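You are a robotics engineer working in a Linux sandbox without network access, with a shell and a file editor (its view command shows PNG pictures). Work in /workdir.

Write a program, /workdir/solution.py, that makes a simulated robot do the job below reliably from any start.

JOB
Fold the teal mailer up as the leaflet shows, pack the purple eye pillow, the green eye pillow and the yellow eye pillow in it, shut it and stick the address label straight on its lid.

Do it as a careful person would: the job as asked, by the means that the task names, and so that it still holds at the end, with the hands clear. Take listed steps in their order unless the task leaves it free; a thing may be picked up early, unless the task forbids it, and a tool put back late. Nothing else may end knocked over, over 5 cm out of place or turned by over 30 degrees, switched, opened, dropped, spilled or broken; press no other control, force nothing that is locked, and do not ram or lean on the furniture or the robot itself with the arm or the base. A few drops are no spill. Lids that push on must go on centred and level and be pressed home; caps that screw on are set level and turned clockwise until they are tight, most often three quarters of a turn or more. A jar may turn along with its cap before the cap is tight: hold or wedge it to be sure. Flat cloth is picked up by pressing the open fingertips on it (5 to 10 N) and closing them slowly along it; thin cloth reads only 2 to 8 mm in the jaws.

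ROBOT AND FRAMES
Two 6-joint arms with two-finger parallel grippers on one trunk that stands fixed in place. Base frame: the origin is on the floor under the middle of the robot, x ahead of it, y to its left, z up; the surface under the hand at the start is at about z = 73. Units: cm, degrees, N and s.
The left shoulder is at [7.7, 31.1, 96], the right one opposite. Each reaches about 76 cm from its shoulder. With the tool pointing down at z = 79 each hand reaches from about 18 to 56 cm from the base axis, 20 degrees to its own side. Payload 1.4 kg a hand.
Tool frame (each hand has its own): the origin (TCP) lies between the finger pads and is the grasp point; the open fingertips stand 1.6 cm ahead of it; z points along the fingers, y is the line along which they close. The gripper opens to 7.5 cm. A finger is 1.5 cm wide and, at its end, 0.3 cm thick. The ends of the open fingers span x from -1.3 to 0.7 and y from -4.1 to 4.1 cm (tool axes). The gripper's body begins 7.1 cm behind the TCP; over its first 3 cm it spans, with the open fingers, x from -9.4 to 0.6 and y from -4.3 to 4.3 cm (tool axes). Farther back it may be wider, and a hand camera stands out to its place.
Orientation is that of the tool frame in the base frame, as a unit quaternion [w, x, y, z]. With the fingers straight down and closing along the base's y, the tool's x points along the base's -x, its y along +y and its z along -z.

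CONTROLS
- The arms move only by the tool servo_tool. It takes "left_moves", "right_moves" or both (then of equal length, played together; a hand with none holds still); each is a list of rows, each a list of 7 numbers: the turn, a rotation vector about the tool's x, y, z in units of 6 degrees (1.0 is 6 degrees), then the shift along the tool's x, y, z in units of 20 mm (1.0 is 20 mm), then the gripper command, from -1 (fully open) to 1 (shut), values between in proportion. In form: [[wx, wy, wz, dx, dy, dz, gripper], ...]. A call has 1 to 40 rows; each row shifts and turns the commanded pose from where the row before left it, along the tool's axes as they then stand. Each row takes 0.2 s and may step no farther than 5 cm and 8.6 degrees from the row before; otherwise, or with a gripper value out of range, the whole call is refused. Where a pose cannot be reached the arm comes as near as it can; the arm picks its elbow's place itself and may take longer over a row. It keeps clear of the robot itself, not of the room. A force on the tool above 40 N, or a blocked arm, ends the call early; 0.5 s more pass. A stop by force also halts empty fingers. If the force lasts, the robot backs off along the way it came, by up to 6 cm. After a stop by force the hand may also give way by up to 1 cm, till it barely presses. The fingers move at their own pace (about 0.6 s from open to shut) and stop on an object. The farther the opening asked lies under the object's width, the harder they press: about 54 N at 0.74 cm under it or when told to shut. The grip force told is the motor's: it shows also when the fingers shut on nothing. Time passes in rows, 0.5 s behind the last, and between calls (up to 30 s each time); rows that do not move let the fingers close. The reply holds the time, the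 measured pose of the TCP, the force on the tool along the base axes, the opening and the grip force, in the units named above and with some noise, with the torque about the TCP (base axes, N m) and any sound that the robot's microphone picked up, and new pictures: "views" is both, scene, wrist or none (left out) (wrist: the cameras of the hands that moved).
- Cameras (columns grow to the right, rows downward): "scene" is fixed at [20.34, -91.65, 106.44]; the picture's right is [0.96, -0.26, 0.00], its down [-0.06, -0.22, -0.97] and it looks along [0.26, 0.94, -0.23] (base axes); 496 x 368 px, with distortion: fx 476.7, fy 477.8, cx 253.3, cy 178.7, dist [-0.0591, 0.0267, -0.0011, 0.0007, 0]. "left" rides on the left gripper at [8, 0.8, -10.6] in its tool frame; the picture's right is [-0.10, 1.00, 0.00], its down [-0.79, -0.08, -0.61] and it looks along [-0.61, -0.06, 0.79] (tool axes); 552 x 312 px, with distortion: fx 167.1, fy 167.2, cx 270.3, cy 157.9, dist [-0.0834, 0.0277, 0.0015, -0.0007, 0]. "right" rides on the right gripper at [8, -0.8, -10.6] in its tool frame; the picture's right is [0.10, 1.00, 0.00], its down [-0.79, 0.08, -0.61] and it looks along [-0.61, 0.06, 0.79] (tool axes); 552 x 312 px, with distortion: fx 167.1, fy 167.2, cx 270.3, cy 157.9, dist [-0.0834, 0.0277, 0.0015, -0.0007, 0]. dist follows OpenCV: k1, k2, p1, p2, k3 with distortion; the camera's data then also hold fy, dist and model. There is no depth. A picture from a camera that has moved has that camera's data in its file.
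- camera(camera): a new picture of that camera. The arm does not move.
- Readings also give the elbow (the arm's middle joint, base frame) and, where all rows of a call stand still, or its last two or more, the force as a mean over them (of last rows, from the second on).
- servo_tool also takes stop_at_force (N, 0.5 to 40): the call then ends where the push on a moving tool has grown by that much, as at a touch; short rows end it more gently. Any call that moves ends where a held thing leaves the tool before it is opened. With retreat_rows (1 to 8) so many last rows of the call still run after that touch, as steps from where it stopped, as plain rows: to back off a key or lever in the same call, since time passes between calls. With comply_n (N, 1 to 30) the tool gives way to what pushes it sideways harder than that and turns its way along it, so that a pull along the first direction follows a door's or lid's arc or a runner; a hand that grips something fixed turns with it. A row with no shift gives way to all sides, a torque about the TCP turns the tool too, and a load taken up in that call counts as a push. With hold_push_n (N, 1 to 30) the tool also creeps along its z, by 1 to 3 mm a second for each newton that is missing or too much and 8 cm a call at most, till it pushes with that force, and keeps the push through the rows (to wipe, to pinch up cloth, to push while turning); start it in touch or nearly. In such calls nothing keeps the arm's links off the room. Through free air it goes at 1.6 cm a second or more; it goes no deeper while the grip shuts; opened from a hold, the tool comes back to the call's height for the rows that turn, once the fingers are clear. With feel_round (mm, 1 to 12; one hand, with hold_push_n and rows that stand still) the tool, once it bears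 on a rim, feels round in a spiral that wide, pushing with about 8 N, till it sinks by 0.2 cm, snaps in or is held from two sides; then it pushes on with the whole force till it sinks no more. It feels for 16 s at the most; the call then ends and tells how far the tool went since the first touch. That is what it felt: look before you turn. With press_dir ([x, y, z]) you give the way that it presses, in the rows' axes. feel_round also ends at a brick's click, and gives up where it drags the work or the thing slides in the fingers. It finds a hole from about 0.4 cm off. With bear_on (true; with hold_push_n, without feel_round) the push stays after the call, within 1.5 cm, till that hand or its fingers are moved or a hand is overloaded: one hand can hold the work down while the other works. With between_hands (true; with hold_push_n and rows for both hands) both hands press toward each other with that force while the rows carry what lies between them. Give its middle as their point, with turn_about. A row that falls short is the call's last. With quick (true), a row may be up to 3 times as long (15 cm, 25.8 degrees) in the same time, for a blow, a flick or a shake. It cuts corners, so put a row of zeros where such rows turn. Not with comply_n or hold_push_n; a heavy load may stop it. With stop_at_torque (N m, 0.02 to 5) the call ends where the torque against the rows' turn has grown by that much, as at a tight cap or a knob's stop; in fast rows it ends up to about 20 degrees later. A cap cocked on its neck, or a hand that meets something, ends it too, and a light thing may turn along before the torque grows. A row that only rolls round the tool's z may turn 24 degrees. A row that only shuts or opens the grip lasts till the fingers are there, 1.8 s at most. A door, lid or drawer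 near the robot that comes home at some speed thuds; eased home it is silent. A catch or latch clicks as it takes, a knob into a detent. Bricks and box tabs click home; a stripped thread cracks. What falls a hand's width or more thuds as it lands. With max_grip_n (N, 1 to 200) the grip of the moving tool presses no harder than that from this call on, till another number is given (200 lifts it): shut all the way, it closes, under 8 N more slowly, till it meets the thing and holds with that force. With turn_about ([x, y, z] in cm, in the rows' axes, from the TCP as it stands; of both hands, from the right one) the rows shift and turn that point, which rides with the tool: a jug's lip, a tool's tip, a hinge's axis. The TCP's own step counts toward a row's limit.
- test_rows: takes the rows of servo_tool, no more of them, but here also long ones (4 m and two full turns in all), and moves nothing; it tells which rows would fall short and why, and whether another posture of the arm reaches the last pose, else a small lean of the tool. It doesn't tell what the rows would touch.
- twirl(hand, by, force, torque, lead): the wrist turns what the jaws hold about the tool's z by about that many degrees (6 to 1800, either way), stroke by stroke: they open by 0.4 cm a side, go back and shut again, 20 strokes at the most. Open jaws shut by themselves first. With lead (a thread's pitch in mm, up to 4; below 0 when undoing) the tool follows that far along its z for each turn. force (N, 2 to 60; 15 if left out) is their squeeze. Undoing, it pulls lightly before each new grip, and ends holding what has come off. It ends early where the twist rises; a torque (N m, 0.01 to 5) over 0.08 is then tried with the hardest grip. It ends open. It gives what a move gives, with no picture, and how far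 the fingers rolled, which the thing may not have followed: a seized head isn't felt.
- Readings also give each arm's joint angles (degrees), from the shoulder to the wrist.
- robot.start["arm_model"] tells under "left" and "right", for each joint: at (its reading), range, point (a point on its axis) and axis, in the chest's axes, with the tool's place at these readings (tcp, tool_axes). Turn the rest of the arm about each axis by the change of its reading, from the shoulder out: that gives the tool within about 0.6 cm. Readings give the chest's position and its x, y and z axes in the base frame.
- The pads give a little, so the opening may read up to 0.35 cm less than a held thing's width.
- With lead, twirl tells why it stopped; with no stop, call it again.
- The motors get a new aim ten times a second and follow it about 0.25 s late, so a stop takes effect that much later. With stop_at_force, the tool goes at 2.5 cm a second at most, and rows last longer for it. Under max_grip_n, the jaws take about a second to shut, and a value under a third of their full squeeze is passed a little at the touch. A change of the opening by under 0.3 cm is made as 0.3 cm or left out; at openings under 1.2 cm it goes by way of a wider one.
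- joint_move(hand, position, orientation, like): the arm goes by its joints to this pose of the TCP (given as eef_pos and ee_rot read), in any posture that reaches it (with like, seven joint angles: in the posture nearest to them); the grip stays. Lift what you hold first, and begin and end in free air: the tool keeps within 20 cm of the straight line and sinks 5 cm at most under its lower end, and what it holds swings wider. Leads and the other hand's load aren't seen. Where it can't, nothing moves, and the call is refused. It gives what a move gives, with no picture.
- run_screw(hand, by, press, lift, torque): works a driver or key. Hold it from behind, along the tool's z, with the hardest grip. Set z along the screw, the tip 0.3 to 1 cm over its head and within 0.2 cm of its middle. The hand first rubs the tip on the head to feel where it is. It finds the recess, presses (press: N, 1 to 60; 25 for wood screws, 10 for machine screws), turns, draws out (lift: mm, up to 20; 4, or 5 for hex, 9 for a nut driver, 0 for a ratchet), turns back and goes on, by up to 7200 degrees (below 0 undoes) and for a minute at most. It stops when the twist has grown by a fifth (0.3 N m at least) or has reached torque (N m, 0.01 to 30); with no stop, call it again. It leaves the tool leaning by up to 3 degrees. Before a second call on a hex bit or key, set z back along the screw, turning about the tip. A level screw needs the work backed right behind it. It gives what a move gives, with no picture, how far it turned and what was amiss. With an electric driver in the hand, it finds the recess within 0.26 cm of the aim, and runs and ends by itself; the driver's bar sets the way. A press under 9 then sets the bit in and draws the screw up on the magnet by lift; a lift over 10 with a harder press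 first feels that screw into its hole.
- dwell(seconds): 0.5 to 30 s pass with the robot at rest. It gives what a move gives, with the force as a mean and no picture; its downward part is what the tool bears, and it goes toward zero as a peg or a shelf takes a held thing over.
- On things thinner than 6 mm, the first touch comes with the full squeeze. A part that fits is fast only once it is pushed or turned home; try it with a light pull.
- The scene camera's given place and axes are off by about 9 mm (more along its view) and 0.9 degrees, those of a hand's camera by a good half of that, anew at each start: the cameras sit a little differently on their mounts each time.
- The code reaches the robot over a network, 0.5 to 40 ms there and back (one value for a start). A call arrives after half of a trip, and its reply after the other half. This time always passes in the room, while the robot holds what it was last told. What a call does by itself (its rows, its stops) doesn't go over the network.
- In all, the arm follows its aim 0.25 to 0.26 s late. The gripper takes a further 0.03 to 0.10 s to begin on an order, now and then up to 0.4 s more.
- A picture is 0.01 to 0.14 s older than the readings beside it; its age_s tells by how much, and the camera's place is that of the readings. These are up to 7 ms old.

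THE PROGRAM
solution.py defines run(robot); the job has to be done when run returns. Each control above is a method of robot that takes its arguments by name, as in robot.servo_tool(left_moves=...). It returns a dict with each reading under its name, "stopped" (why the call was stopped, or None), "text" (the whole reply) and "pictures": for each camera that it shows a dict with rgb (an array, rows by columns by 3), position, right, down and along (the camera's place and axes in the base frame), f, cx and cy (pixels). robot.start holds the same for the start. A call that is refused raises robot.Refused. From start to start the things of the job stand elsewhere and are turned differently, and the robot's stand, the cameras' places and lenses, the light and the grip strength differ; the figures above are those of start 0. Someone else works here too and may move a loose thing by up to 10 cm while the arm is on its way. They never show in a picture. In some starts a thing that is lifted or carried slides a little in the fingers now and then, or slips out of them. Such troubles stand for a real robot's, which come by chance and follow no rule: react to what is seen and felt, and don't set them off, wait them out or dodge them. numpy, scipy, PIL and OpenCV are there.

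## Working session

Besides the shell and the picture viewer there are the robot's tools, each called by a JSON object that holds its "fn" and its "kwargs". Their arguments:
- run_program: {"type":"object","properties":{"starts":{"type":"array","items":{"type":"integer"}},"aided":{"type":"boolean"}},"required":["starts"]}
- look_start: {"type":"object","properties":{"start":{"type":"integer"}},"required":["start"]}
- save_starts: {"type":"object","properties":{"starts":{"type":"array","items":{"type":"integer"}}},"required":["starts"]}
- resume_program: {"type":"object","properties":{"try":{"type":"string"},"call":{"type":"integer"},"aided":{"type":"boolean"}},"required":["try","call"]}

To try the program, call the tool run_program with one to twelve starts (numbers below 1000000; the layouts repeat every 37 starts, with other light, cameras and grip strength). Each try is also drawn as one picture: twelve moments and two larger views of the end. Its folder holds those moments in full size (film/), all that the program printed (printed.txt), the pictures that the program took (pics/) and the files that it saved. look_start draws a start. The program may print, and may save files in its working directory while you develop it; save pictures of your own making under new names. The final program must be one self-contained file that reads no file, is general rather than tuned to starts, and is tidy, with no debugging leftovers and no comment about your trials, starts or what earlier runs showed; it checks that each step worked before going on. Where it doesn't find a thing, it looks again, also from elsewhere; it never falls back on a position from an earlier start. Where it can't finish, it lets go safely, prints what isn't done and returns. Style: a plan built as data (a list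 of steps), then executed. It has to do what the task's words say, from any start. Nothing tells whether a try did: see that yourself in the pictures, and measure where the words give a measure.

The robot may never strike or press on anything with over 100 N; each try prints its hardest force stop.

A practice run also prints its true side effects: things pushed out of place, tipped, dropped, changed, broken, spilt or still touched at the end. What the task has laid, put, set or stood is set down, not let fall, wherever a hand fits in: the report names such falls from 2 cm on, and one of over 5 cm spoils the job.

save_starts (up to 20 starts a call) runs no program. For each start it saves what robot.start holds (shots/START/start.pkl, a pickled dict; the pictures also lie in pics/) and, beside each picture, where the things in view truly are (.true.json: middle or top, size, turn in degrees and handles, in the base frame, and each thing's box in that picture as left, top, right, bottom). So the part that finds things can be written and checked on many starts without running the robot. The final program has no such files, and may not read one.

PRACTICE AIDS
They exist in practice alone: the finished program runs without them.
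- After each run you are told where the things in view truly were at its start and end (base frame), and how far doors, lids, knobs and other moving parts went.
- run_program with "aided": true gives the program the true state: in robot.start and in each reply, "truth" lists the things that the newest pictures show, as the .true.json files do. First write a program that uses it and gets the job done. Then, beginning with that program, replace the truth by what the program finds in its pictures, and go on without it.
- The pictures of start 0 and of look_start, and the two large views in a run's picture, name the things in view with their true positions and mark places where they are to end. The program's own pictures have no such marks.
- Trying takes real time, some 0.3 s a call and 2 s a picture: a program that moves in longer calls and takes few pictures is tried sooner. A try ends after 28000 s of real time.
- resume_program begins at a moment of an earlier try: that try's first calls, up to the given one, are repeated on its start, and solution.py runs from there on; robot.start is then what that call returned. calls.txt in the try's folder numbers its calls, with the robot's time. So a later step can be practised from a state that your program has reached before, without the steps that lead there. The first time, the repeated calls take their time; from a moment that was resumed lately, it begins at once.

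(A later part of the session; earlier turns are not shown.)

```bash
cd /workdir && cat src/3_card.py src/4_sight.py src/5_eyes.py
```

```text
# ---------------------------------------------------------------- the mailer

def card_panels():
    """Parent, a point of the crease, the direction away from it and the outline of each panel of the flat card.

    The origin is the middle of the base; u runs from its front to its back and v to the left.
    """
    def mirrored(half):
        return half + [(u, -v) for u, v in half[::-1]]

    panels = {'base': (None, None, None, mirrored([(-6.65, 10.8), (6.65, 10.8)])),
              'front': ('base', (-6.65, 0), (-1, 0), mirrored([(-6.65, 10.45), (-13.12, 10.45)])),
              'back': ('base', (6.65, 0), (1, 0), mirrored([(6.65, 10.45), (13.16, 10.45)])),
              'lid': ('back', (13.16, 0), (1, 0), mirrored([(13.16, 9.7), (26.1, 9.7)])),
              'tuck': ('lid', (26.1, 0), (1, 0), mirrored([(26.1, 9.3), (30.3, 9.1), (31.28, 8.67), (31.88, 7.6)]))}
    ear = [(6.9, 10.5), (6.9, 16.1), (7.3, 16.52), (11.3, 16.52), (12.78, 14.1), (12.92, 10.5)]
    wing = [(13.3, 9.7), (14.3, 11.88), (16.5, 13.82), (18.7, 15.04), (23.3, 15.04), (25.2, 9.7)]
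    for h, k in SIDE.items():
        for name, parent, v, outline in (
                ('front ear', 'front', 10.5, [(-u, v) for u, v in ear]), ('back ear', 'back', 10.5, ear),
                ('outer', 'base', 10.8, [(-6.7, 10.8), (-6.7, 17.33), (6.7, 17.33), (6.7, 10.8)]),
                ('top', f'{h} outer', 17.33, [(-6.43, 17.33), (-6.43, 18.01), (6.43, 18.01), (6.43, 17.33)]),
                ('inner', f'{h} top', 18.01, [(-6.43, 18.01), (-6.18, 24.27), (6.18, 24.27), (6.43, 18.01)]),
                ('wing', 'lid', 9.7, wing)):
            panels[f'{h} {name}'] = parent, (0, k * v), (0, k), [(u, k * v) for u, v in outline]
    return panels


def outline_samples():
    """Points along the panels' edges: their panel, place, outward direction and the crease that they lie on."""
    samples = []
    for i, (name, (_, _, _, outline)) in enumerate(PANELS.items()):
        outline = vec(*outline)
        for a, b in zip(outline, np.roll(outline, -1, 0)):
            length, along = norm(b - a), unit(b - a)
            out = vec(along[1], -along[0]) * np.sign((a - outline.mean(0)) @ vec(along[1], -along[0]))
            on = [j for j, (other, (parent, point, away, _)) in enumerate(PANELS.items())
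                  if parent and name in (parent, other) and abs(out @ away) > .99 and abs((a - point) @ away) < .2]
            for t in np.linspace(.4, length - .4, int(length / .7)) if length > 1.2 else ():
                u, v = a + t * along
                notch_or_tab = u < -13 and abs(v) < 1.4 or abs(v) > 24 and 2.1 < abs(u) < 5
                if not notch_or_tab:
                    samples.append((i, (u, v, 0), (*out, 0), on[0] if on else -1))
    return [np.array(column) for column in zip(*samples)]


def panel_grid(outline):
    outline = np.float32(outline)
    us, vs = (np.linspace(a, b, int((b - a) / .7) + 2) for a, b in zip(outline.min(0), outline.max(0)))
    return vec(*[(u, v, 0) for u in us for v in vs if cv2.pointPolygonTest(outline, (float(u), float(v)), True) > -.1])


def ancestors(name):
    return [name] + ancestors(PANELS[name][0]) if name else []


PANELS = card_panels()
NAMES = list(PANELS)
CORNERS = vec(*[[(*o[min(i, len(o) - 1)], 0) for i in range(8)] for *_, o in PANELS.values()])
CARRIES = np.array([[hinge in ancestors(name) for hinge in NAMES] for name in NAMES])
GRIDS = {name: panel_grid(panel[3]) for name, panel in PANELS.items()}
EDGE_PANEL, EDGE_POINT, EDGE_OUT, EDGE_CREASE = outline_samples()


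def crease(angle, length, rest=0):
    """The moment, in N cm, that holds a crease of this length at this angle."""
    return length / 42 * np.clip(angle - rest, 0, .33 * angle + 10.7)


class Card:
    """The mailer's place on the table and the angle of each crease."""

    def __init__(self, x, y, yaw):
        self.centre, self.yaw = vec(x, y, TABLE), yaw
        self.angle = dict.fromkeys(PANELS, 0.)

    def copy(self, place=None, angles=()):
        card = Card(*(place if place is not None else self.place()))
        card.angle = {**self.angle, **dict(angles)}
        return card

    def place(self):
        return vec(*self.centre[:2], self.yaw)

    def axes(self):
        return rot(EZ, self.yaw)

    def towards(self, u, v, z=0):
        return vec(u * cosd(self.yaw) - v * sind(self.yaw), u * sind(self.yaw) + v * cosd(self.yaw), z)

    def at(self, u, v, z=0):
        return self.centre + self.towards(u, v, z)

    def ori(self, tilt=0, lean=0, roll=0):
        """Fingers down, with the wrist tilted along u and leaning along v, and all that turned by roll."""
        return rot(EZ, self.yaw + roll) @ rot(EX, -lean) @ rot(EY, tilt) @ DOWN

    def frames(self, angles=()):
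        """For each panel the rotation and shift that take the flat card's coordinates to the base frame."""
        angle, frames = {**self.angle, **dict(angles)}, {'base': (self.axes(), self.centre + .15 * EZ)}
        for name, (parent, point, away, _) in list(PANELS.items())[1:]:
            (R, t), turn, point = frames[parent], rot((away[1], -away[0], 0), angle[name]), vec(*point, 0)
            frames[name] = R @ turn, t + R @ (point - turn @ point)
        return frames

    def on(self, name, u, v, w=0, angles=()):
        R, t = self.frames(angles)[name]
        return t + R @ vec(u, v, w)

    def corners(self):
        R, t = (np.array(a) for a in zip(*self.frames().values()))
        return t[:, None] + CORNERS @ flip(R)

    def cloud(self):
        return np.vstack([t + GRIDS[name] @ R.T for name, (R, t) in self.frames().items()])

    def raised(self):
        """A search tree of the points that stand off the table, or None."""
        points = self.cloud()
        points = points[points[:, 2] > TABLE + .8]
        return cKDTree(points) if len(points) else None


# ---------------------------------------------------------------- seeing the mailer

def sample(image, pixels):
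    x, y = np.float32(np.moveaxis(pixels, -1, 0))
    return cv2.remap(image, x, y, cv2.INTER_LINEAR, borderMode=cv2.BORDER_REPLICATE)


def tealness(rgb):
    return (np.minimum(rgb[..., 1], 1.15 * rgb[..., 2]) - rgb[..., 0]) / (rgb.mean(-1) + 15)


def pose_spread(shift, turn):
    return np.diag(np.repeat([shift, turn], 3) ** 2.)


class View:
    """A picture, its camera's pose, the covariance of that pose and the balls of the robot that may hide things."""

    def __init__(self, picture, p, R, covariance, balls):
        self.rgb = cv2.GaussianBlur(np.float32(picture['rgb']), (0, 0), .5)
        self.focus, self.middle = vec(picture['f'], picture['fy']), vec(picture['cx'], picture['cy'])
        self.distortion, self.size = vec(*picture['dist']), vec(*self.rgb.shape[1::-1])
        self.p, self.R, self.covariance, self.balls = p, R, covariance, balls
        self.coarse = None

    def moved(self, error):
        view = copy.copy(self)
        view.p, view.R = self.p + error[:3], from_rotvec(np.radians(error[3:])) @ self.R
        view.coarse = None
        return view

    def project(self, points):
        X = (points - self.p) @ self.R
        x, y = np.moveaxis(X[..., :2] / np.maximum(X[..., 2:], .01), -1, 0)
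        r, (k1, k2, p1, p2, k3) = np.minimum(x * x + y * y, 6), self.distortion
        scale = 1 + r * (k1 + r * (k2 + r * k3))
        return np.stack([x * scale + 2 * p1 * x * y + p2 * (r + 2 * x * x),
                         y * scale + p1 * (r + 2 * y * y) + 2 * p2 * x * y], -1) * self.focus + self.middle

    def rays(self, pixels):
        plane = (np.reshape(pixels, (-1, 1, 2)) - self.middle) / self.focus
        plane = cv2.undistortPointsIter(plane, np.eye(3), self.distortion, None, None, (3, 40, 1e-9))[:, 0]
        return unit(np.c_[plane, np.ones(len(plane))]) @ self.R.T

    def hidden(self, rays, distance):
        """Whether the robot stands in these rays before that distance."""
        centres, radii, distance = self.balls[0] - self.p, self.balls[1] + .4, np.reshape(distance, (-1, 1))
        along = rays @ centres.T
        near = (along > 0) & (norm(centres) ** 2 - along ** 2 < radii ** 2) & (norm(centres) > radii + 2.5)
        at_shelf = self.p + rays * np.maximum((83.4 - self.p[2]) / np.minimum(rays[:, 2:], -1e-3), 0)
        return (near & (along - radii < distance)).any(1) | (at_shelf[:, 0] < 17.5) & (abs(at_shelf[:, 1]) < 42)

    def shows(self, points):
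        pixels = self.project(points)
        inside = ((pixels > 4) & (pixels < self.size - 5)).all(-1) & ((points - self.p) @ self.R[:, 2] > 4)
        inside[inside] = ~self.hidden(unit(points[inside] - self.p), norm(points[inside] - self.p))
        return inside

    def evidence(self):
        """A coarse fan of rays, each with +1 if it shows teal, -1 if it shows something else, 0 if unknown."""
        if self.coarse is None:
            step = 3 if self.focus[0] > 250 else 4
            pixels = np.mgrid[2:self.size[0] - 2:step, 2:self.size[1] - 2:step].transpose(1, 2, 0)
            rgb, rays = sample(self.rgb, pixels).reshape(-1, 3), self.rays(pixels)
            vote = np.clip((tealness(rgb) - .14) / .12, -1, 1)
            vote[(rgb.min(1) > 235) | (rgb.max(1) < 14) | self.hidden(rays, 999) & (vote < .99)] = 0
            self.coarse = rays[vote != 0], vote[vote != 0]
        return self.coarse


def pierced(corners, eye, rays):
    """For each ray from the eye, which of the panels it passes through."""
    spokes = corners - eye
    fences = np.cross(spokes, np.roll(spokes, -1, 1))
    fences *= np.sign((fences.sum(1) * spokes.mean(1)).sum(-1))[:, None, None]
    inside = np.float32(fences.reshape(-1, 3)) @ np.float32(rays.T) >= 0
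    return inside.reshape(len(corners), 8, -1).all(1).T


def depth(corners, normals, eye, rays):
    """How far each ray runs to the card, and the panel that it meets."""
    reach = ((corners[:, 0] - eye) * normals).sum(1) / (rays @ normals.T + 1e-9)
    reach = np.where(pierced(corners, eye, rays), reach, np.inf)
    return reach.min(1), reach.argmin(1)


class Cover:
    """Scores how well a card covers what is teal around a place, and nothing else."""

    def __init__(self, views, around, radius):
        self.fans = []
        for view in views:
            rays, votes = view.evidence()
            near = norm(np.cross(rays, around - view.p)) < radius
            self.fans.append((view.p, rays[near], votes[near]))

    def score(self, card):
        corners = card.corners()
        return sum(votes @ pierced(corners, eye, rays).any(1) for eye, rays, votes in self.fans if len(rays))

    def best_place(self, card, step):
        start = card.place()
        found = minimize(lambda place: -self.score(card.copy(place)), start, method='Nelder-Mead',
                         options={'initial_simplex': start + np.r_[[ZERO], np.diag([step, step, 3 * step])],
                                  'xatol': .15, 'fatol': 5, 'maxfev': 90})
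        return card.copy(found.x)

    def best_angle(self, card, name, low, high):
        """The crease's angle by the outline; it stays as it is unless another is clearly better."""
        angles = np.r_[card.angle[name], np.arange(low, high, 4.)]
        scores = vec(*[self.score(card.copy(angles={name: a})) for a in angles])
        return angles[(scores - np.abs(angles - angles[0]) * .25 - 3 * (angles != angles[0])).argmax()]


def visible_edges(card, view):
    """The card's edges as a view should show them: pixel, normal, whether card lies beyond, and derivatives."""
    frames, corners = card.frames(), card.corners()
    R, t = (np.array(a) for a in zip(*frames.values()))
    points, out = t[EDGE_PANEL] + apply(R[EDGE_PANEL], EDGE_POINT), apply(R[EDGE_PANEL], EDGE_OUT)
    sight, normal = unit(points - view.p), R[EDGE_PANEL, :, 2]
    bent = np.abs(vec(*card.angle.values(), 90))[EDGE_CREASE] > 25
    keep = bent & view.shows(points)
    keep[keep] = depth(corners, R[..., 2], view.p, sight[keep])[0] > norm(points[keep] - view.p) - .25
    points, out, sight, normal, panel = (a[keep] for a in (points, out, sight, normal, EDGE_PANEL))
    facing, distance = (normal * sight).sum(1), norm(points - view.p)
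    across = unit(np.cross(np.cross(normal, out), sight))
    across *= np.sign((across * out).sum(1))[:, None]
    points = points - normal * (np.sign(facing) * np.where((out * sight).sum(1) < 0, .05, .12))[:, None]
    gap = np.maximum(.3, 2.5 * distance / view.focus[0])[:, None]
    beyond, met = depth(corners, R[..., 2], view.p, unit(points + gap * across - view.p))
    within = depth(corners, R[..., 2], view.p, unit(points - gap * across - view.p))[0]
    backed = np.isfinite(beyond)
    flush = backed & (np.abs((R[met, :, 2] * normal).sum(1)) > .9)
    keep = np.isfinite(within) & ~flush & (np.abs(facing) > .08)
    points, across, panel, backed, tangent = (a[keep] for a in (points, across, panel, backed, np.cross(normal, out)))
    pixels = view.project(points)
    slope = np.stack([view.project(points + 1e-3 * e) - pixels for e in np.eye(3)], -1) * 1e3
    normals = unit(apply(slope, tangent))[:, ::-1] * (1, -1)
    normals *= np.sign((normals * apply(slope, across)).sum(1))[:, None]
    gradient = apply(flip(slope), normals)

    def turning(about):
        return np.radians(np.cross(points - about, gradient))

    by_card = [gradient[:, 0], gradient[:, 1], turning(card.centre)[:, 2]]
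    for i, (name, (_, point, away, _)) in list(enumerate(PANELS.items()))[1:]:
        by_card.append(CARRIES[panel, i] * (turning(t[i] + R[i] @ vec(*point, 0)) @ R[i] @ vec(away[1], -away[0], 0)))
    return pixels, normals, backed, np.column_stack(by_card), -np.c_[gradient, turning(view.p)]


def find_edges(view, pixels, normals, backed, doubt):
    """How far along its normal each edge is found, whether it is, and whether it is lost in glare."""
    reach = int(min(3 * doubt.max(initial=0), 45)) + 6
    s = np.arange(-reach, reach + .1, .5)
    rgb = sample(view.rgb, pixels[:, None] + normals[:, None] * s[:, None])
    teal, shade = tealness(rgb), np.log(rgb[..., 1] + 12)
    inner, outer = np.minimum(teal[:, :-12], teal[:, 2:-10]), teal[:, 10:-2]
    rim = np.clip((teal[:, 4:-8] - teal[:, 8:-4]) / (np.abs(inner) + .3), 0, 2) * (outer < .5 * inner - .03)
    fold = np.clip(np.abs(shade[:, 4:-8] - shade[:, 8:-4]) * 2, 0, 2)
    strength = np.where(backed[:, None], fold, rim) * (inner > .12)
    score = np.minimum(strength, .5 + .2 * strength) * np.exp(-.5 * (s[6:-6] / (1.5 * doubt[:, None] + 1.5)) ** 2)
    rows, best = np.arange(len(pixels))[:, None], score.argmax(1)[:, None]
    mixed = np.where(backed[:, None], rgb[..., 1], rgb[..., 1] + rgb[..., 2] - 2 * rgb[..., 0])
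    mixed = mixed[rows, best + 6 + np.arange(-4, 5)]
    share = np.clip((mixed - mixed[:, -1:]) / (mixed[:, :1] - mixed[:, -1:] + 1e-6), 0, 1)
    glare = rgb[:, 2 * reach - 4].min(1) > 225
    return s[best[:, 0] + 6] + (share.sum(1) - 4.5) * .5, score.max(1) > .15, glare


class Fit:
    """Fits the card's place and creases, and the poses of the cameras, to the edges in some views."""

    def __init__(self, card, views, spread):
        """spread: how far x, y, yaw and each crease may be off."""
        n = len(spread)
        prior = np.diag(np.r_[np.square(spread), np.zeros(6 * len(views))])
        for i, view in enumerate(views):
            prior[n + 6 * i:n + 6 * i + 6, n + 6 * i:n + 6 * i + 6] = view.covariance
        x, covariance, stiffness = np.zeros(len(prior)), prior, np.linalg.inv(prior)
        for loose in (0, .25, .08, .02, .005, 0, 0):
            self.pose(card, views, x)
            J, offset, noise, doubt, backed, found, glare = self.observe(n, covariance + loose * prior)
            use = found & (~backed | (doubt < 3))
            step = np.zeros(len(x))
            for width in (1.5, .7, .3, .15):
                miss = offset - J @ step
                weight = use / (1 + (miss / (.8 + width * doubt)) ** 2) ** 2 / noise
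                self.information = J.T @ (J * weight[:, None])
                covariance = np.linalg.inv(self.information + stiffness)
                step = covariance @ (J.T @ (weight * offset) - stiffness @ x)
            x = x + step
        self.pose(card, views, x)
        self.covariance, self.errors = covariance, x[n:].reshape(-1, 6)
        self.doubt = dict(zip(['x', 'y', 'yaw'] + NAMES[1:], np.sqrt(np.diag(covariance))))
        good = found & (np.abs(miss) < 1.5)
        self.matched = (good & ~backed).sum()
        self.missed = (~backed & ~good & ~glare).sum()
        self.share = self.matched / max(self.matched + self.missed, 1)

    def pose(self, card, views, x):
        n = len(NAMES) + 2
        self.card = card.copy(card.place() + x[:3], {name: card.angle[name] + d for name, d in zip(NAMES[1:], x[3:])})
        self.views = [view.moved(error) for view, error in zip(views, x[n:].reshape(-1, 6))]

    def observe(self, n, covariance):
        parts = []
        for i, view in enumerate(self.views):
            pixels, normals, backed, by_card, by_camera = visible_edges(self.card, view)
            J = np.zeros((len(pixels), len(covariance)))
            J[:, :n], J[:, n + 6 * i:n + 6 * i + 6] = by_card, by_camera
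            doubt = np.sqrt(((J @ covariance) * J).sum(1))
            offset, *flags = find_edges(view, pixels, normals, backed, doubt) if len(J) else (doubt, backed, backed)
            noise = 4 * (.4 ** 2 + (.06 * norm(by_camera[:, :3])) ** 2) * (1 + 3 * backed)
            parts.append((J, offset, noise, doubt, backed, *flags))
        return [np.concatenate(column) for column in zip(*parts)]


def card_spread(shift, turn, creases=(), others=.01):
    return np.r_[shift, shift, turn, [dict(creases).get(name, others) for name in NAMES[1:]]]


def track(card, views, unsure, shift, turn):
    """The best fit of a card that may have moved; `unsure` tells how far the creases may be off."""
    cover, spread = Cover(views, card.at(4, 0, 4), 42), card_spread(shift, turn, unsure, .7)

    def rebent(guess):
        for name, doubt in unsure.items():
            if doubt > 7:
                low, high = np.clip(guess.angle[name] + vec(-8, 5) * doubt, -10, 178)
                guess = guess.copy(angles={name: cover.best_angle(guess, name, low, high)})
        return guess

    def quality(fit):
        return fit.matched - .7 * fit.missed + cover.score(fit.card) / 15

    best = max((Fit(guess, views, spread) for guess in (card, rebent(card))), key=quality)
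    if best.share < .8:
        starts = [card.copy(card.place() + (x, y, 0)) for x in (0, -6, 6) for y in (0, -6, 6)]
        moved = cover.best_place(max(starts, key=cover.score), 2)
        wide = card_spread(1, 4, {name: doubt + 3 for name, doubt in unsure.items()}, 2)
        other = max((Fit(guess, views, wide) for guess in (card, moved, rebent(moved))), key=quality)
        best = other if quality(other) > quality(best) + 10 else best
    return best


def find_flat(views):
    """Search the whole table for the flat card; None if no teal is in sight."""
    spots = []
    for view in views:
        rays, votes = view.evidence()
        rays = rays[(votes > .5) & (rays[:, 2] < -.2)]
        spots += list((view.p + rays * ((TABLE - view.p[2]) / rays[:, 2:]))[:, :2])
    spots = vec(*[s for s in spots if 5 < s[0] < 65 and abs(s[1]) < 55])
    if len(spots) < 50:
        return None
    x, y = np.median(spots, 0)
    cover = Cover(views, vec(x, y, TABLE), 50)
    guesses = [Card(x + dx, y + dy, yaw) for dx in (-10, -3, 4) for dy in (-8, 0, 8) for yaw in range(-60, 61, 20)]
    guesses = sorted(guesses, key=cover.score)[-2:]
    return max((cover.best_place(card, 3) for card in guesses), key=cover.score)


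# ---------------------------------------------------------------- the cameras

SCENE = 'scene'
UNKNOWNS = {'card': slice(0, 3), LEFT: slice(3, 33), RIGHT: slice(33, 63), SCENE: slice(63, 69)}
MOUNT_SPREAD = np.repeat([.5, .35], 3)
PRIOR = np.r_[3, 3, 6, ERROR_SPREAD, MOUNT_SPREAD, ERROR_SPREAD, MOUNT_SPREAD, [.8] * 3, [.7] * 3]
WOBBLE = {LEFT: pose_spread(.1, .28), RIGHT: pose_spread(.1, .28), SCENE: pose_spread(.02, .02)}


def given_pose(picture):
    return vec(*picture['position']), frame(picture['along'], x=picture['right'])


def pose_change(start, end):
    return np.r_[end[0] - start[0], np.degrees(to_rotvec(end[1] @ start[1].T))]


class Shot:
    """A picture, and how the arms stood for it."""

    def __init__(self, driver, camera, picture):
        self.camera, self.picture = camera, picture
        self.stand = {h: (driver.q(h), driver.opening(h)) for h in HANDS}


class Eyes:
    """Knows where the cameras truly are. It learns that, and the errors of the arms, from shots of the flat card."""

    def __init__(self, driver):
        self.driver, self.mount = driver, {}
        for h in HANDS:
            (p, R), (eye, axes) = driver.reading(h), given_pose(driver.robot.start['pictures'][h])
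            self.mount[h] = (eye - p) @ R, R.T @ axes
        self.reset()

    def reset(self):
        self.errors, self.covariance = np.zeros(len(PRIOR)), np.diag(PRIOR ** 2)

    def shoot(self, camera):
        return Shot(self.driver, camera, self.driver.robot.camera(camera=camera)['pictures'][camera])

    def pose(self, shot, errors):
        e = errors[UNKNOWNS[shot.camera]]
        if shot.camera == SCENE:
            (p, R), (offset, turn) = given_pose(shot.picture), (ZERO, np.eye(3))
        else:
            p, R = self.driver.arm[shot.camera].true(shot.stand[shot.camera][0], e[:-6])
            offset, turn = self.mount[shot.camera]
        return p + R @ (offset + e[-6:-3]), R @ from_rotvec(np.radians(e[-3:])) @ turn

    def pose_to_card(self, shot, errors, card):
        """The camera's pose with the card's own error moved over to it."""
        (p, R), back = self.pose(shot, errors), rot(EZ, -errors[2])
        return card.centre + back @ (p - card.centre - vec(*errors[:2], 0)), back @ R

    def slopes(self, shot, pose):
        """A pose that depends on the errors, and its derivatives."""
        now, H = pose(self.errors), np.zeros((6, len(PRIOR)))
        for i in np.r_[UNKNOWNS['card'], UNKNOWNS[shot.camera]]:
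            H[:, i] = pose_change(now, pose(self.errors + .01 * np.eye(len(PRIOR))[i])) * 100
        return now, H

    def view(self, shot, card=None):
        """The shot with its camera's pose: in the base frame or, while calibrating, relative to the card."""
        now, H = self.slopes(shot, lambda e: self.pose_to_card(shot, e, card) if card else self.pose(shot, e))
        balls = []
        for h, (q, opening) in shot.stand.items():
            balls.append(self.driver.arm[h].balls(q, opening)[:2])
            if h == shot.camera:
                p, R = self.driver.arm[h].true(q)
                centres = (balls[-1][0] - p) @ R - self.mount[h][0] - self.errors[UNKNOWNS[h]][-6:-3]
                balls[-1] = now[0] + centres @ self.mount[h][1] @ now[1].T, balls[-1][1]
        balls = [np.concatenate(column) for column in zip(*balls)]
        return View(shot.picture, *now, H @ self.covariance @ H.T + WOBBLE[shot.camera], balls)

    def measure(self, shot, card):
        """Where a shot was taken from, going by the card's edges, and how much that tells; None if they are not seen."""
        fit = Fit(card, [self.view(shot, card)], card_spread(.001, .001))
        told = fit.information[-6:, -6:]
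        told = np.linalg.solve(np.eye(6) + told @ WOBBLE[shot.camera], told)
        return (shot, (fit.views[0].p, fit.views[0].R), told) if fit.matched > 25 and fit.share > .6 else None

    def solve(self, measures, card, rounds):
        """Update the errors from these measures; gives how far each of them is off, in squared spreads."""
        for _ in range(rounds):
            told_all, pull, misses = np.diag(PRIOR ** -2), -self.errors / PRIOR ** 2, []
            for shot, seen, told in measures:
                now, H = self.slopes(shot, lambda e: self.pose_to_card(shot, e, card))
                miss = pose_change(now, seen)
                misses.append(miss @ told @ miss)
                weight = 1 / max(1, misses[-1] / 20) ** 2 if rounds > 1 else 1
                told_all, pull = told_all + weight * H.T @ told @ H, pull + weight * H.T @ told @ miss
            self.covariance = np.linalg.inv(told_all)
            self.errors = self.errors + self.covariance @ pull
        for h in HANDS:
            self.driver.recalibrate(h, self.errors[UNKNOWNS[h]][:-6])
        return vec(*misses)

    def calibrate(self, shots, card):
        """Gives the card's place and, for each shot, whether it agrees with the others."""
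        self.reset()
        measures = []
        for shot in shots:
            measures += filter(None, [self.measure(shot, card)])
            self.solve(measures, card, 1)
        self.solve(measures, card, 3)
        measures = list(filter(None, (self.measure(shot, card) for shot in shots)))
        agreeing = [m[0] for m, miss in zip(measures, self.solve(measures, card, 3)) if miss < 30]
        card, self.errors[:3] = card.copy(card.place() + self.errors[:3]), 0
        known = self.covariance[:, :3]
        self.covariance = self.covariance - known @ np.linalg.solve(known[:3], known.T)
        return card, [shot in agreeing for shot in shots]
```

```bash
cd /workdir && cat src/6_things.py src/7a_poses.py src/7b_moves.py src/9_plan.py
```

```text
# ---------------------------------------------------------------- seeing the other things

COLOURS = {'purple': lambda a, b: np.minimum(-b, a + .1) / .15,
           'green': lambda a, b: np.minimum(-a, b + .2 * a) / .12,
           'yellow': lambda a, b: np.minimum(b - 1.2 * a - .05, .5 - 2 * np.abs(a - .16)) / .15}
PILLOW, LABEL, FEEDER, FOAM = (11.8, 5.4, 1.8), (9, 6, .3), (12, 12, 7.5), (23.4, 5.6, 4.6)


class Mosaic:
    """Some views blended on a level square, with rows along x and columns along y."""

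    def __init__(self, views, centre, half, step):
        self.step, ticks = step, np.arange(-int(half / step), int(half / step) + 1) * step
        self.points = centre + np.stack(np.meshgrid(ticks, ticks, 0, indexing='ij'), -1)[:, :, 0]
        layers, weights = [], []
        for view in views:
            sight = self.points - view.p
            layers.append(sample(view.rgb, view.project(self.points)))
            weights.append(view.shows(self.points) * view.focus[0] ** 2 * -sight[..., 2] / norm(sight) ** 3)
        weights = np.array(weights)
        weights *= weights > .25 * weights.max(0)
        self.seen = weights.sum(0) > 0
        self.light = np.log((weights[..., None] * layers).sum(0) / (weights.sum(0)[..., None] + 1e-9) + 10)

    def chroma(self):
        return self.light[..., 0] - self.light[..., 1], self.light[..., 1] - self.light[..., 2]

    def mean(self, feature, yaw, size, offset=(0, 0)):
        """Round each point, the mean of what is seen of a feature in a rectangle that is turned by yaw."""
        reach = int((norm(vec(*size)) / 2 + norm(vec(*offset))) / self.step) + 1
        grid = np.moveaxis(np.mgrid[-reach:reach + 1, -reach:reach + 1], 0, -1) * self.step @ rot(EZ, yaw)[:2, :2]
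        kernel = np.clip((vec(*size) / 2 - np.abs(grid - offset)) / self.step + .5, 0, 1).prod(-1)
        total, seen = (cv2.filter2D(np.float32(layer), -1, np.float32(kernel / kernel.sum()), borderType=0)
                       for layer in (feature * self.seen, self.seen))
        return total / np.maximum(seen, .2), seen

    def best(self, score, yaws):
        scores = np.array([score(yaw) for yaw in yaws])
        i, row, column = np.unravel_index(scores.argmax(), scores.shape)
        return self.points[row, column], yaws[i], scores.max()


def search(views, centre, half, scorer, yaws):
    """The place, yaw and score of the best match in a square: first coarsely, then finely."""
    mosaic = Mosaic(views, centre, half, .4)
    place, yaw, _ = mosaic.best(scorer(mosaic), yaws)
    mosaic = Mosaic(views, place, 10, .125)
    return mosaic.best(scorer(mosaic), yaw + np.arange(-7., 8))


def find_pillow(views, colour, centre, half):
    def scorer(mosaic):
        feature = np.clip(COLOURS[colour](*mosaic.chroma()), 0, 1)

        def score(yaw):
            inside, seen = mosaic.mean(feature, yaw, (11.6, 5.5))
            return (2 * inside - 1.9 * mosaic.mean(feature, yaw, (14.2, 8.5))[0]) * np.minimum(seen + .3, 1)
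        return score

    place, yaw, score = search(views, centre, half, scorer, np.arange(-90., 90, 7.5))
    return Block(place, yaw, PILLOW, 0) if score > .25 else None


def find_label(views, centre, half):
    """The label is brighter than what lies beyond each of its sides."""
    def scorer(mosaic):
        bright = mosaic.light.min(-1)
        white = np.clip((bright - np.percentile(bright[mosaic.seen], 50) - .1) / .3, 0, 1) if mosaic.seen.any() else 0

        def score(yaw):
            sides = []
            for out, size in ((vec(4.5, 0), (.5, 5)), (vec(0, 3), (8, .5))):
                for k in (1, -1):
                    (inner, _), (outer, seen) = (mosaic.mean(bright, yaw, size, k * (out + d * unit(out)))
                                                 for d in (-.25, .4))
                    sides.append(np.tanh((inner - outer) * 3) * (seen > .3))
            return (np.mean(sides, 0) + np.min(sides, 0) / 2) * mosaic.mean(white, yaw, LABEL[:2])[0]
        return score

    place, yaw, score = search(views, centre, half, scorer, np.arange(-90., 90, 6))
    return Block(place, yaw, LABEL) if score > .2 else None


def feeder_under(label):
    return Block(vec(*label.centre[:2], TABLE + FEEDER[2] / 2) + label.R @ vec(3.8, 0, 0), label.yaw, FEEDER)


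def find_foam(views):
    """The dark block that bounds the free part of the table on the left."""
    mosaic = Mosaic(views, (42, 50, TABLE), 28, .4)
    bright, warm = mosaic.light.mean(-1), sum(mosaic.chroma())
    warm = np.clip(1 + (warm - np.median(warm[mosaic.seen])) / .2, 0, 1)

    def score(yaw):
        (cool, seen), (dark, _) = (mosaic.mean(f, yaw, FOAM[:2]) for f in (1 - warm, bright))
        (wood, _), (lit, _) = (mosaic.mean(f, yaw, (FOAM[0], 2), (0, -3.8)) for f in (warm, bright))
        return cool * wood * seen * np.clip(.3 + 2 * (lit - dark), 0, 1) * (mosaic.points[..., 1] > 30)

    place, yaw, score = mosaic.best(score, [0])
    return Block(place + FOAM[2] / 2 * EZ, yaw, FOAM) if score > .25 else None


# ---------------------------------------------------------------- how the hands stand to the card

def flat_pinch(card, u, v, length, R, opening):
    """One finger on a crease at (u, v), the other beyond the edge of the panel; the tool point is the former."""
    out = card.towards(0, np.sign(v))
    R = rot(np.cross(out, EZ), -2.3) @ R
    at = tip(-np.sign(R[:, 1] @ out) * (opening / 2 + .15), -.3 - .7 * np.clip(8 * R[2, 0], -1, 1))
    return Way(card.at(u, v, .25) - out * max(opening - length - .45, .15), R, opening, at)


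def inner_handle(card, up, tilt, u):
    """Open fingers round the raised inner wall on the right, and the way there."""
    way = Way(card.at(u, -17.9 - 3 * cosd(up), .15 + 3 * sind(up)), card.ori(tilt, up - 90), 3.6, tip())
    return [way.but(card.towards(0, -4)), way]


def pin(card, u, v, *tilts):
    return Way(card.at(u, v, .3), card.ori(*tilts), 0, tip())


def under_lid(card, a, rest=0, o=None, du=None):
    """The left hand's lower finger bears the lid while the back wall stands at a degrees."""
    along, behind = card.towards(cosd(a), 0, sind(a)), lambda a: card.towards(sind(a), 0, -cosd(a))
    r, o = ramp(a, 8, 12, 25, 9, 100, 9, 135, 9.8), (.7 if a < 60 else 2.5) if o is None else o
    du = ramp(a, 10, -.2, 40, -.25, 70, -.3, 90, -.3, 115, -.12, 145, -.1) if du is None else du
    wrist = card.towards(du, 1, ramp(a, 10, .4, 25, .3, 60, .25, 90, .3, 115, .35, 145, .42))
    p = card.at(6.65, ramp(a, 8, 10.5, 25, 8.6, 70, 8.6, 100, 8.9), .15) + r * along + .3 * behind(a)
    R = frame(-wrist, y=behind(a - ramp(a, 90, 0, 115, 15)))
    return Way(p, R, o, tip(o / 2 + .15), -behind(a) * crease(a, 21, rest) / r)


def under_wing(card, v):
    return under_lid(card, 3, o=3).slack(p=card.at(19, v, .4))


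def round_lid(card, a):
    """Open fingers on either side of the lid, and the way there."""
    way = under_lid(card, a, du=0).slack(o=6, at=tip(1.1))
    return [way.but(card.towards(0, 8, 2.4)), way]


def behind_wall(card, a, rest=0, push=0, out=0):
    """Shut fingers behind the lid and, farther over, behind the back wall itself."""
    r, behind = ramp(a, 80, 10, 90, 9.5, 102, 8, 115, 5.3), card.towards(sind(a), 0, -cosd(a))
    p = card.at(6.65 + r * cosd(a), ramp(a, 80, 9, 102, 8) + out, .15 + r * sind(a)) + .45 * behind
    R = card.ori(ramp(a, 80, 62, 115, 40, 140, 20), ramp(a, 60, 12, 75, 5, 115, -15, 140, -10), ramp(a, 80, 75, 140, 62))
    return Way(p, R, 0, tip(), -behind * (push + crease(a, 21, rest) / r))


def ear_handle(card, a, o=0, out=0):
    """The left front ear between the fingers, with the front wall at a degrees."""
    R, swing = card.axes() @ rot(EY, a), ramp(a, 0, 0, 20, 12, 45, 25, 70, 33)
    up, along = -R[:, 0], R @ vec(0, cosd(30), sind(30))
    fingers = frame(-along * cosd(swing) - up * sind(swing), y=R @ vec(0, sind(30), -cosd(30)))
    force = R[:, 2] * crease(a, 21) / 3.4 * (o == 0)
    return Way(card.at(-6.65, 10.5 + out, .15) + 3.6 * up + 2.2 * along, fingers, o, tip(), force)


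def wall_clamp(card, o, push=14, u=-6.1):
    """The right hand's rear finger stands on the base, behind the front wall."""
    return Way(card.at(u, -7.5, .3), card.ori(-20, 2 * (o < 1), 90), o, tip(-o / 2), -push * EZ)


def behind_ear(card, h, wall, a):
    """Shut fingers that push an ear which stands at a degrees."""
    k, name = SIDE[h], f'{h} {wall} ear'
    R, t = card.frames({name: a})[name]
    if wall == 'back':
        u, tilts = 9.95, (ramp(a, -20, 8, 10, 0, 60, -25, 100, -35, 150, -42), k * ramp(a, 0, 50, 100, 32, 165, 22),
                          k * ramp(a, 20, 0, 60, 15))
    else:
        u, tilts = -9.95, (ramp(a, 100, 0, 150, 10), k * ramp(a, 100, 20, 150, 30), k * 30)
    p = t + R @ vec(u, k * 14.8, ramp(a, -26, -1.7, 0, -1.15, 60, -.7))
    return Way(p, card.ori(*tilts), 0, tip(), R[:, 2] * crease(a, 6) / 4.3)


def ear_tips(card, a, o=0, push=0):
    """The tips of both left ears between the fingers, with the back wall at a degrees."""
    p = card.on('left back ear', 7.85, 15.6, 0, {'back': a, 'left back ear': 90})
    return Way(p, card.ori(ramp(a, 70, -52, 91, -40)), o, tip(), -push * EZ)


def before_wing(card, a):
    return Way(card.on('left wing', 20, 13.7, .6, {'left wing': a}), card.ori(-40, 25), 0, tip(x=-1))


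def under_side(card, h, v):
    return Way(card.at(0, SIDE[h] * v, .8), card.ori(-33, 50 if h == LEFT else -36), 0, tip())


def rolling(card, h, outer, bend, r, lean, o=None):
    """One finger on the inner wall, r from its crease. With no opening given, the other bears the outer wall."""
    def way(a):
        return vec(cosd(a), sind(a))

    k, top, inner = SIDE[h], ramp(bend, 0, 0, 40, 9, 100, 16, 150, 25, 180, 70), outer + bend
    lever, normal = 6.53 * way(outer) + .68 * way(outer + top) + r * way(inner), way(inner + 90)
    p, force = vec(10.8, .15) + lever - .33 * normal, normal * crease(outer, 13) / max(lever @ way(inner), 8)
    if outer > 80:
        force = ramp(inner, 140, -1.5, 180, -2, 255, -1), min(normal[1] * (crease(bend - top, 13) / r + .7), -.5)
    if o is None:
        o = max((.15 - (lever - .33 * normal) @ way(outer - 90)) / (way(-lean) @ way(outer - 90)) - .15, .9)
    R = card.ori(ramp(inner, 205, -33, 255, -42), k * lean)
    return Way(card.at(1.5, k * p[0], p[1]), R, o, tip(-k * (o / 2 + .15)), card.towards(0, k * force[0], force[1]))


def rolls(card, h):
    """The waypoints that roll a side wall up and over, as far as 55 degrees past level."""
    return [rolling(card, h, *stage) for stage in (
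        (10, 12, 4.8, 48, 0), (14, 14, 4.8, 50, 0), (25, 19, 4.8, 50, 0), (40, 24, 4.8, 50, 0), (54, 31, 4.8, 50, 4),
        (70, 45, 4.8, 50, 7.5), (84, 62, 4.8, 50), (91, 85, 4.8, 36), (91, 115, 4.8, 20), (91, 145, 4.6, 8))]


def side_grip(card, h, u, z, tilt, o):
    return Way(card.at(u, SIDE[h] * 10.46, z), card.ori(tilt), o, tip())


def palm_on_side(card, h, o):
    return Way(card.at(-4.3, SIDE[h] * 10.46, 7.2), card.ori(-47), o, vec(.5, 0, -7.1))


def face_grip(card, h, name, u, v, swing, o, angles, forward=0, up=1):
    """Fingers from the side on both faces of the lid or one of its flaps."""
    R, t = card.frames(angles)[name]
    fingers = R @ frame((-sind(swing), -SIDE[h] * cosd(swing), 0), x=-EX * up)
    return Way(t + R @ vec(u, SIDE[h] * v, forward), fingers, o, tip())


def tuck_grip(card, a, o=0, v=6.8):
    way = face_grip(card, LEFT, 'tuck', 29.3, v, 15, o, {'tuck': a}, up=-1)
    return way.but(T=card.towards(0, -1) * crease(a, 19) / 100 * (o == 0))


def wing_grip(card, h, a, o=0, v=11.8):
    way = face_grip(card, h, f'{h} wing', 20.3, v, 32, o, {f'{h} wing': a})
    return way.but(T=-SIDE[h] * EZ * crease(a, 12) / 100 * (o == 0))


def beside_lid(card, h, a, gap, v):
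    """One finger behind the lid, which stands at a degrees, and the other so far in front of it."""
    u, swing = (20.6, 15) if h == LEFT else (21.6, 17)
    return face_grip(card, h, 'lid', u, v, swing, gap + .8, {'lid': a}, gap / 2 - .4)


def behind_wing(card, h, a, rest):
    r = ramp(a, 40, 2.7, 90, 3.7, 120, 4)
    way = beside_lid(card, h, 0, r * sind(a) + .15, 9.7 + r * cosd(a) + .15 * sind(a))
    return way.but(F=card.towards(0, -SIDE[h]) * crease(a + 4, 12, rest) / r * sind(a))


def lid_grip(card, h, a, share=1.):
    """The lid and its folded wing between the fingers, with its hinge pressed down."""
    way, force = beside_lid(card, h, a, 1.1, 6.6), -5 * EZ
    torque = np.cross(card.at(6.65, SIDE[h] * 7, 6.65) - way.p, force) + card.towards(0, -1) * crease(a, 19)
    return way.but(o=0, F=force * share, T=torque * share / 100)


def backstop(card):
    return Way(card.at(7.3, 1, 5.6), card.ori(35, -15, 75), 0, tip())


def straddle(card, lid, tuck, r, tilt, o=None):
    """One finger on the tuck flap, r from its crease, and the other on the lid."""
    def way(a):
        return card.towards(-sind(a), 0, cosd(a))

    corner, across = card.at(6.65, 0, 6.66) + 12.94 * way(lid), card.towards(cosd(tilt), 0, -sind(tilt))
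    p, normal = corner + r * way(lid + tuck) - .15 * way(lid + tuck + 90), -way(lid + 90)
    if o is None:
        o = np.clip(((corner - p) @ normal + .15) / (across @ normal), 0, 7.5)
    R = frame(card.towards(-sind(tilt), 0, -cosd(tilt)), x=card.towards(0, -1))
    bend = crease(tuck, 19, 49) / r
    pull = (crease(lid, 21, 30) - bend * (r + 12.94 * cosd(tuck))) / (12.94 * sind(tuck))
    force = bend * way(lid + tuck + 90) + pull * way(lid + tuck)
    return Way(p, R @ rot(EY, -10), o, tip(-np.sign(R[:, 1] @ across) * o / 2), force)


def level_pinch(p, heading, dip, o):
    """Fingers one above the other."""
    return Way(p, frame(vec(cosd(heading) * cosd(dip), sind(heading) * cosd(dip), -sind(dip)), y=-EZ), o, tip())


def label_grip(label, swing, o=0):
    """The end of the label that hangs over its feeder, between the fingers."""
    return level_pinch(label.centre + label.R @ vec(-3.2, np.clip(-swing / 40, -1.7, 1.7), 0), label.yaw + swing, 30, o)


def on_lid(card, u, z=0):
    """A point of the line along which the label is to lie."""
    return card.on('lid', 19.7 - u, -2, -.15 - z)


def laying(card, swing, a, z=0):
    """The held end of the label, which leans by a degrees and whose far end is on the lid."""
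    p = on_lid(card, 4.5 - 7.7 * cosd(a), 7.7 * sind(a) + z) + card.towards(0, np.clip(-swing / 40, -1.7, 1.7))
    return level_pinch(p, card.yaw + swing, np.clip(a - 3, 22, 30), 0)


def pillow_grip(pillow, turn, tilt, along, lean, twist=0):
    p = pillow.centre + rot(EZ, pillow.yaw + turn) @ vec(along, 0, -.55 + 3 * abs(sind(lean)) + .5 * abs(sind(tilt)))
    return Way(p, rot(EZ, pillow.yaw + turn + twist) @ rot(EX, -lean) @ rot(EY, tilt) @ DOWN, 7.5, tip())


def stacked(card, level):
    return Block(card.at(1, 0, .3 + PILLOW[2] * (level + .5)), card.yaw + 90, PILLOW, 0)


# The waypoints that decide where the card should lie for each part of the work.

def flat_work(card):
    return {LEFT: [flat_pinch(card, 19.6, 9.7, 5.34, card.ori(-35), 6.6), under_wing(card, 16.7),
                   *(under_lid(card, a) for a in (8, 25, 55, 90, 120, 146)), round_lid(card, 70)[0],
                   behind_wall(card, 59, out=8), *(behind_wall(card, a) for a in (70, 110, 156))],
            RIGHT: [*inner_handle(card, 45, -15, -4.5), pin(card, -3.5, -9.2, -12, -50),
                    pin(card, -5.2, -14.8, 5, -35)]}


def front_work(card):
    card = card.copy(angles={'front': 86, 'back': 75})
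    return {LEFT: [flat_pinch(card, -9.5, 10.5, 6.02, card.ori(), 7.3), ear_handle(card, 0, 2.2, 5),
                   ear_handle(card, 70), round_lid(card, 80)[0], ear_tips(card, 69), ear_tips(card, 91),
                   *(behind_ear(card, LEFT, wall, a) for wall in ('front', 'back') for a in (-26, 60, 160))],
            RIGHT: [pin(card, .5, -6, -22, -25), wall_clamp(card, 7.5), wall_clamp(card, 0)]}


def side_work(card, h):
    card = card.copy(angles={'front': 86, 'back': 90})
    return {h: [under_side(card, h, 25.7), *rolls(card, h), palm_on_side(card, h, 0),
                *(behind_ear(card, h, wall, a) for wall in ('front', 'back') for a in (-26, 60, 160))],
            OTHER[h]: [ear_tips(card, 91) if h == RIGHT else side_grip(card, RIGHT, 1.5, 1, -38, 0)]}


def lid_work(card):
    card = card.copy(angles={'back': 90})
    ways = {h: [wing_grip(card, h, 3, 3.5, 17.5), wing_grip(card, h, 78), beside_lid(card, h, 0, 1.7, 16.5),
                lid_grip(card, h, 0)] for h in HANDS}
    ways[LEFT] += [tuck_grip(card, 0, 3, 12), tuck_grip(card, 50), tuck_grip(card, 104), lid_grip(card, LEFT, 58)]
    ways[RIGHT] += [side_grip(card, RIGHT, -1, 3, -42, 0)]
    return ways


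def shut_work(card):
    card = card.copy(angles={'back': 90, 'lid': 90})
    return {LEFT: [backstop(card), beside_lid(card, LEFT, 29, 3.4, 15), lid_grip(card, LEFT, 29)],
            RIGHT: [straddle(card, 30, 49, 3.9, -20), straddle(card, 56, 114, 3.6, -30), laying(card, 0, 33, 3),
                    laying(card, 0, 6).but(card.towards(-5, 0))]}


# ---------------------------------------------------------------- getting about

def hover(way, up):
    """Above a waypoint, with the fingers nearer to plumb."""
    return way.slack(up * EZ, R=from_rotvec(.4 * np.cross(way.R[:, 2], -EZ)) @ way.R)


def home(h):
    return Way(vec(31, 33 * SIDE[h], 93), DOWN)


class Worker:
    """Moves the hands round the things on the table and keeps track of the card."""

    def __init__(self, robot):
        self.driver = Driver(robot)
        self.eyes, self.arm, self.way = Eyes(self.driver), self.driver.arm, self.driver.way
        self.card, self.blocks, self.unsure = None, {}, {}

    def move(self, h, *ways, **options):
        self.driver.move({h: list(ways)}, **options)

    def room(self, h, Q, opening, card, fingers=False, other=None):
        """Room to spare at each posture, with the other hand where it is or at the waypoint given."""
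        g = OTHER[h]
        q, o = (self.arm[g].joints(other), other.o) if other else (self.driver.aim[g], self.way[g].o)
        room = clearance(self.arm[h].balls(Q, opening), self.arm[g].balls(q, o), card, self.blocks, fingers)
        return np.min(list(room.values()), 0)

    def rooms(self, h, ways, card=None, other=None):
        """Room to spare at each waypoint, counting that of the joints too."""
        Q = self.arm[h].solve(np.array([w.point() for w in ways]), np.array([w.R for w in ways]))
        return np.minimum(self.room(h, Q, ways[0].o or 0, card, other=other), (Arm.margin(Q) - 4) / 3)

    def choose(self, h, make, *choices, card=None, other=None):
        """The first choice for which the waypoints that `make` gives have room, or else the roomiest."""
        options = sorted(itertools.product(*map(enumerate, choices)), key=lambda o: sum(rank for rank, _ in o))
        options = [[value for _, value in option] for option in options]
        rooms = self.rooms(h, [way for option in options for way in make(*option)], card, other)
        return options[np.minimum(rooms.reshape(len(options), -1).min(1), .2).argmax()]

    def route(self, h, goal, opening):
        """Postures that lead to the goal round the card, the other things and the other arm."""
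        arm, start, card = self.arm[h], self.driver.aim[h], self.card and self.card.raised()

        def room(Q):
            tips = arm.balls(Q, opening)[0][..., 2].min(-1) - TABLE - 1
            return np.minimum(self.room(h, Q, opening, card, fingers=True), tips)

        def lack(vias):
            stops = [start, *vias, goal]
            Q = np.vstack([np.linspace(a, b, int(np.abs(b - a).max() / 3) + 2) for a, b in zip(stops, stops[1:])])
            away = norm(arm.true(Q)[0][:, None] - places)
            return (np.minimum((at_ends - .3 + .2 * away).min(1), 1.5) - room(Q)).max()

        at_ends, places = room(np.array([start, goal])), arm.true(np.array([start, goal]))[0]
        random, best = np.random.default_rng(0), (lack([]), [])
        for i in range(240):
            if best[0] <= 0:
                break
            vias = []
            for t in [random.uniform(.2, .8)] if i % 2 else (.1, .9):
                p, R = arm.true(start + t * (goal - start))
                aside = vec(-4, 3 * SIDE[h], 6) + 5 * random.normal(size=3)
                vias.append(arm.solve(p + aside * min(.4 + i / 30, 1.5), R))
            if arm.margin(np.array(vias)).min() > 3:
                best = min(best, (lack(vias), vias), key=lambda found: found[0])
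        if best[0] > 2.5:
            raise Trouble(f'no free way for the {h} hand')
        return best[1]

    def go(self, h, way):
        """Travel through free air."""
        self.driver.set_offset(h, ZERO)
        vias = self.route(h, self.arm[h].joints(way), max(way.o or 0, self.way[h].o))
        vias = [Way(*self.arm[h].true(q), way.o, joint=True) for q in vias]
        self.move(h, *vias, way.but(joint=True), speed=24, turn=42)

    def lift(self, h, shift):
        self.move(h, self.way[h].slack(), self.way[h].slack(shift), speed=14)

    def home(self, *hands):
        for h in hands:
            self.go(h, home(h))

    def accept(self, h):
        """Let a hand that has taken hold of something stay where it has got to."""
        way = self.way[h]
        self.move(h, way.but((self.driver.point(h, way.at) - way.p) * (1, 1, 0)))

    def require(self, condition, trouble):
        if not condition:
            raise Trouble(trouble)

    def gap(self, h, expected):
        """The opening of a hand."""
        return self.driver.opening(h)

    def require_grip(self, h, what, thickness, tolerance):
        self.require(abs(self.gap(h, thickness) - thickness) < tolerance, f'the {h} hand missed the {what}')

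    def expect(self, angles, doubt=10):
        self.card = self.card.copy(angles=angles)
        self.unsure.update(dict.fromkeys(angles, doubt))

    def views(self, *cameras):
        return [self.eyes.view(self.eyes.shoot(camera)) for camera in cameras]

    def look(self, *hands, aim=None):
        """Fit the card to new pictures; tells whether it was seen. The hand `aim` learns how far off it stands."""
        views = self.views(*hands, SCENE)
        fit = track(self.card, views, self.unsure, .6, 2.5)
        if fit.matched < 30 or fit.share < .5:
            return False
        self.card = fit.card
        self.unsure = {name: max(min(fit.doubt[name], 6), 3) for name in self.unsure}
        if aim:
            error, eye = fit.errors[hands.index(aim)], views[hands.index(aim)].p
            offset = error[:3] + np.cross(np.radians(error[3:]), self.driver.point(aim, tip()) - eye)
            self.driver.set_offset(aim, np.clip(offset, -.5, .5))
        return True

    def approach(self, h, make):
        """Go to the waypoint that `make` gives and look at the card; follow it if it has been moved."""
        for _ in range(3):
            before = make()
            self.go(h, before)
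            if not self.look(h, aim=h):
                self.inspect(h)
                self.go(h, make())
                return
            if norm(make().p - before.p) < 1.5:
                return

    def inspect(self, *hands):
        """Look at the card from one place after another until it is seen."""
        for u, v, z, tilt, lean in ((-9, 19, 15, -20, 20), (-12, 10, 20, -25, 5), (0, 27, 20, 0, 35)):
            for h in hands:
                self.go(h, Way(self.card.at(u, SIDE[h] * v, z), self.card.ori(tilt, SIDE[h] * lean)))
            if self.look(*hands):
                return
        raise Trouble('the mailer is not in sight')


# ---------------------------------------------------------------- the plan

SURVEY = [(0, 21, 112, 69, 40, -85), (26, 42, 83, 15, 42, -79), (11, 19, 141, -41, 70, -100),
          (63, 19, 138, -35, 144, -43), (26, 4, 123, 54, 113, -95), (61, 49, 84, 74, 141, -70),
          (9, 19, 143, -24, 36, 101), (62, 6, 102, 55, 111, 58), (33, 63, 36, 80, 51, 33), (-4, 46, 68, 82, 71, 38)]
```

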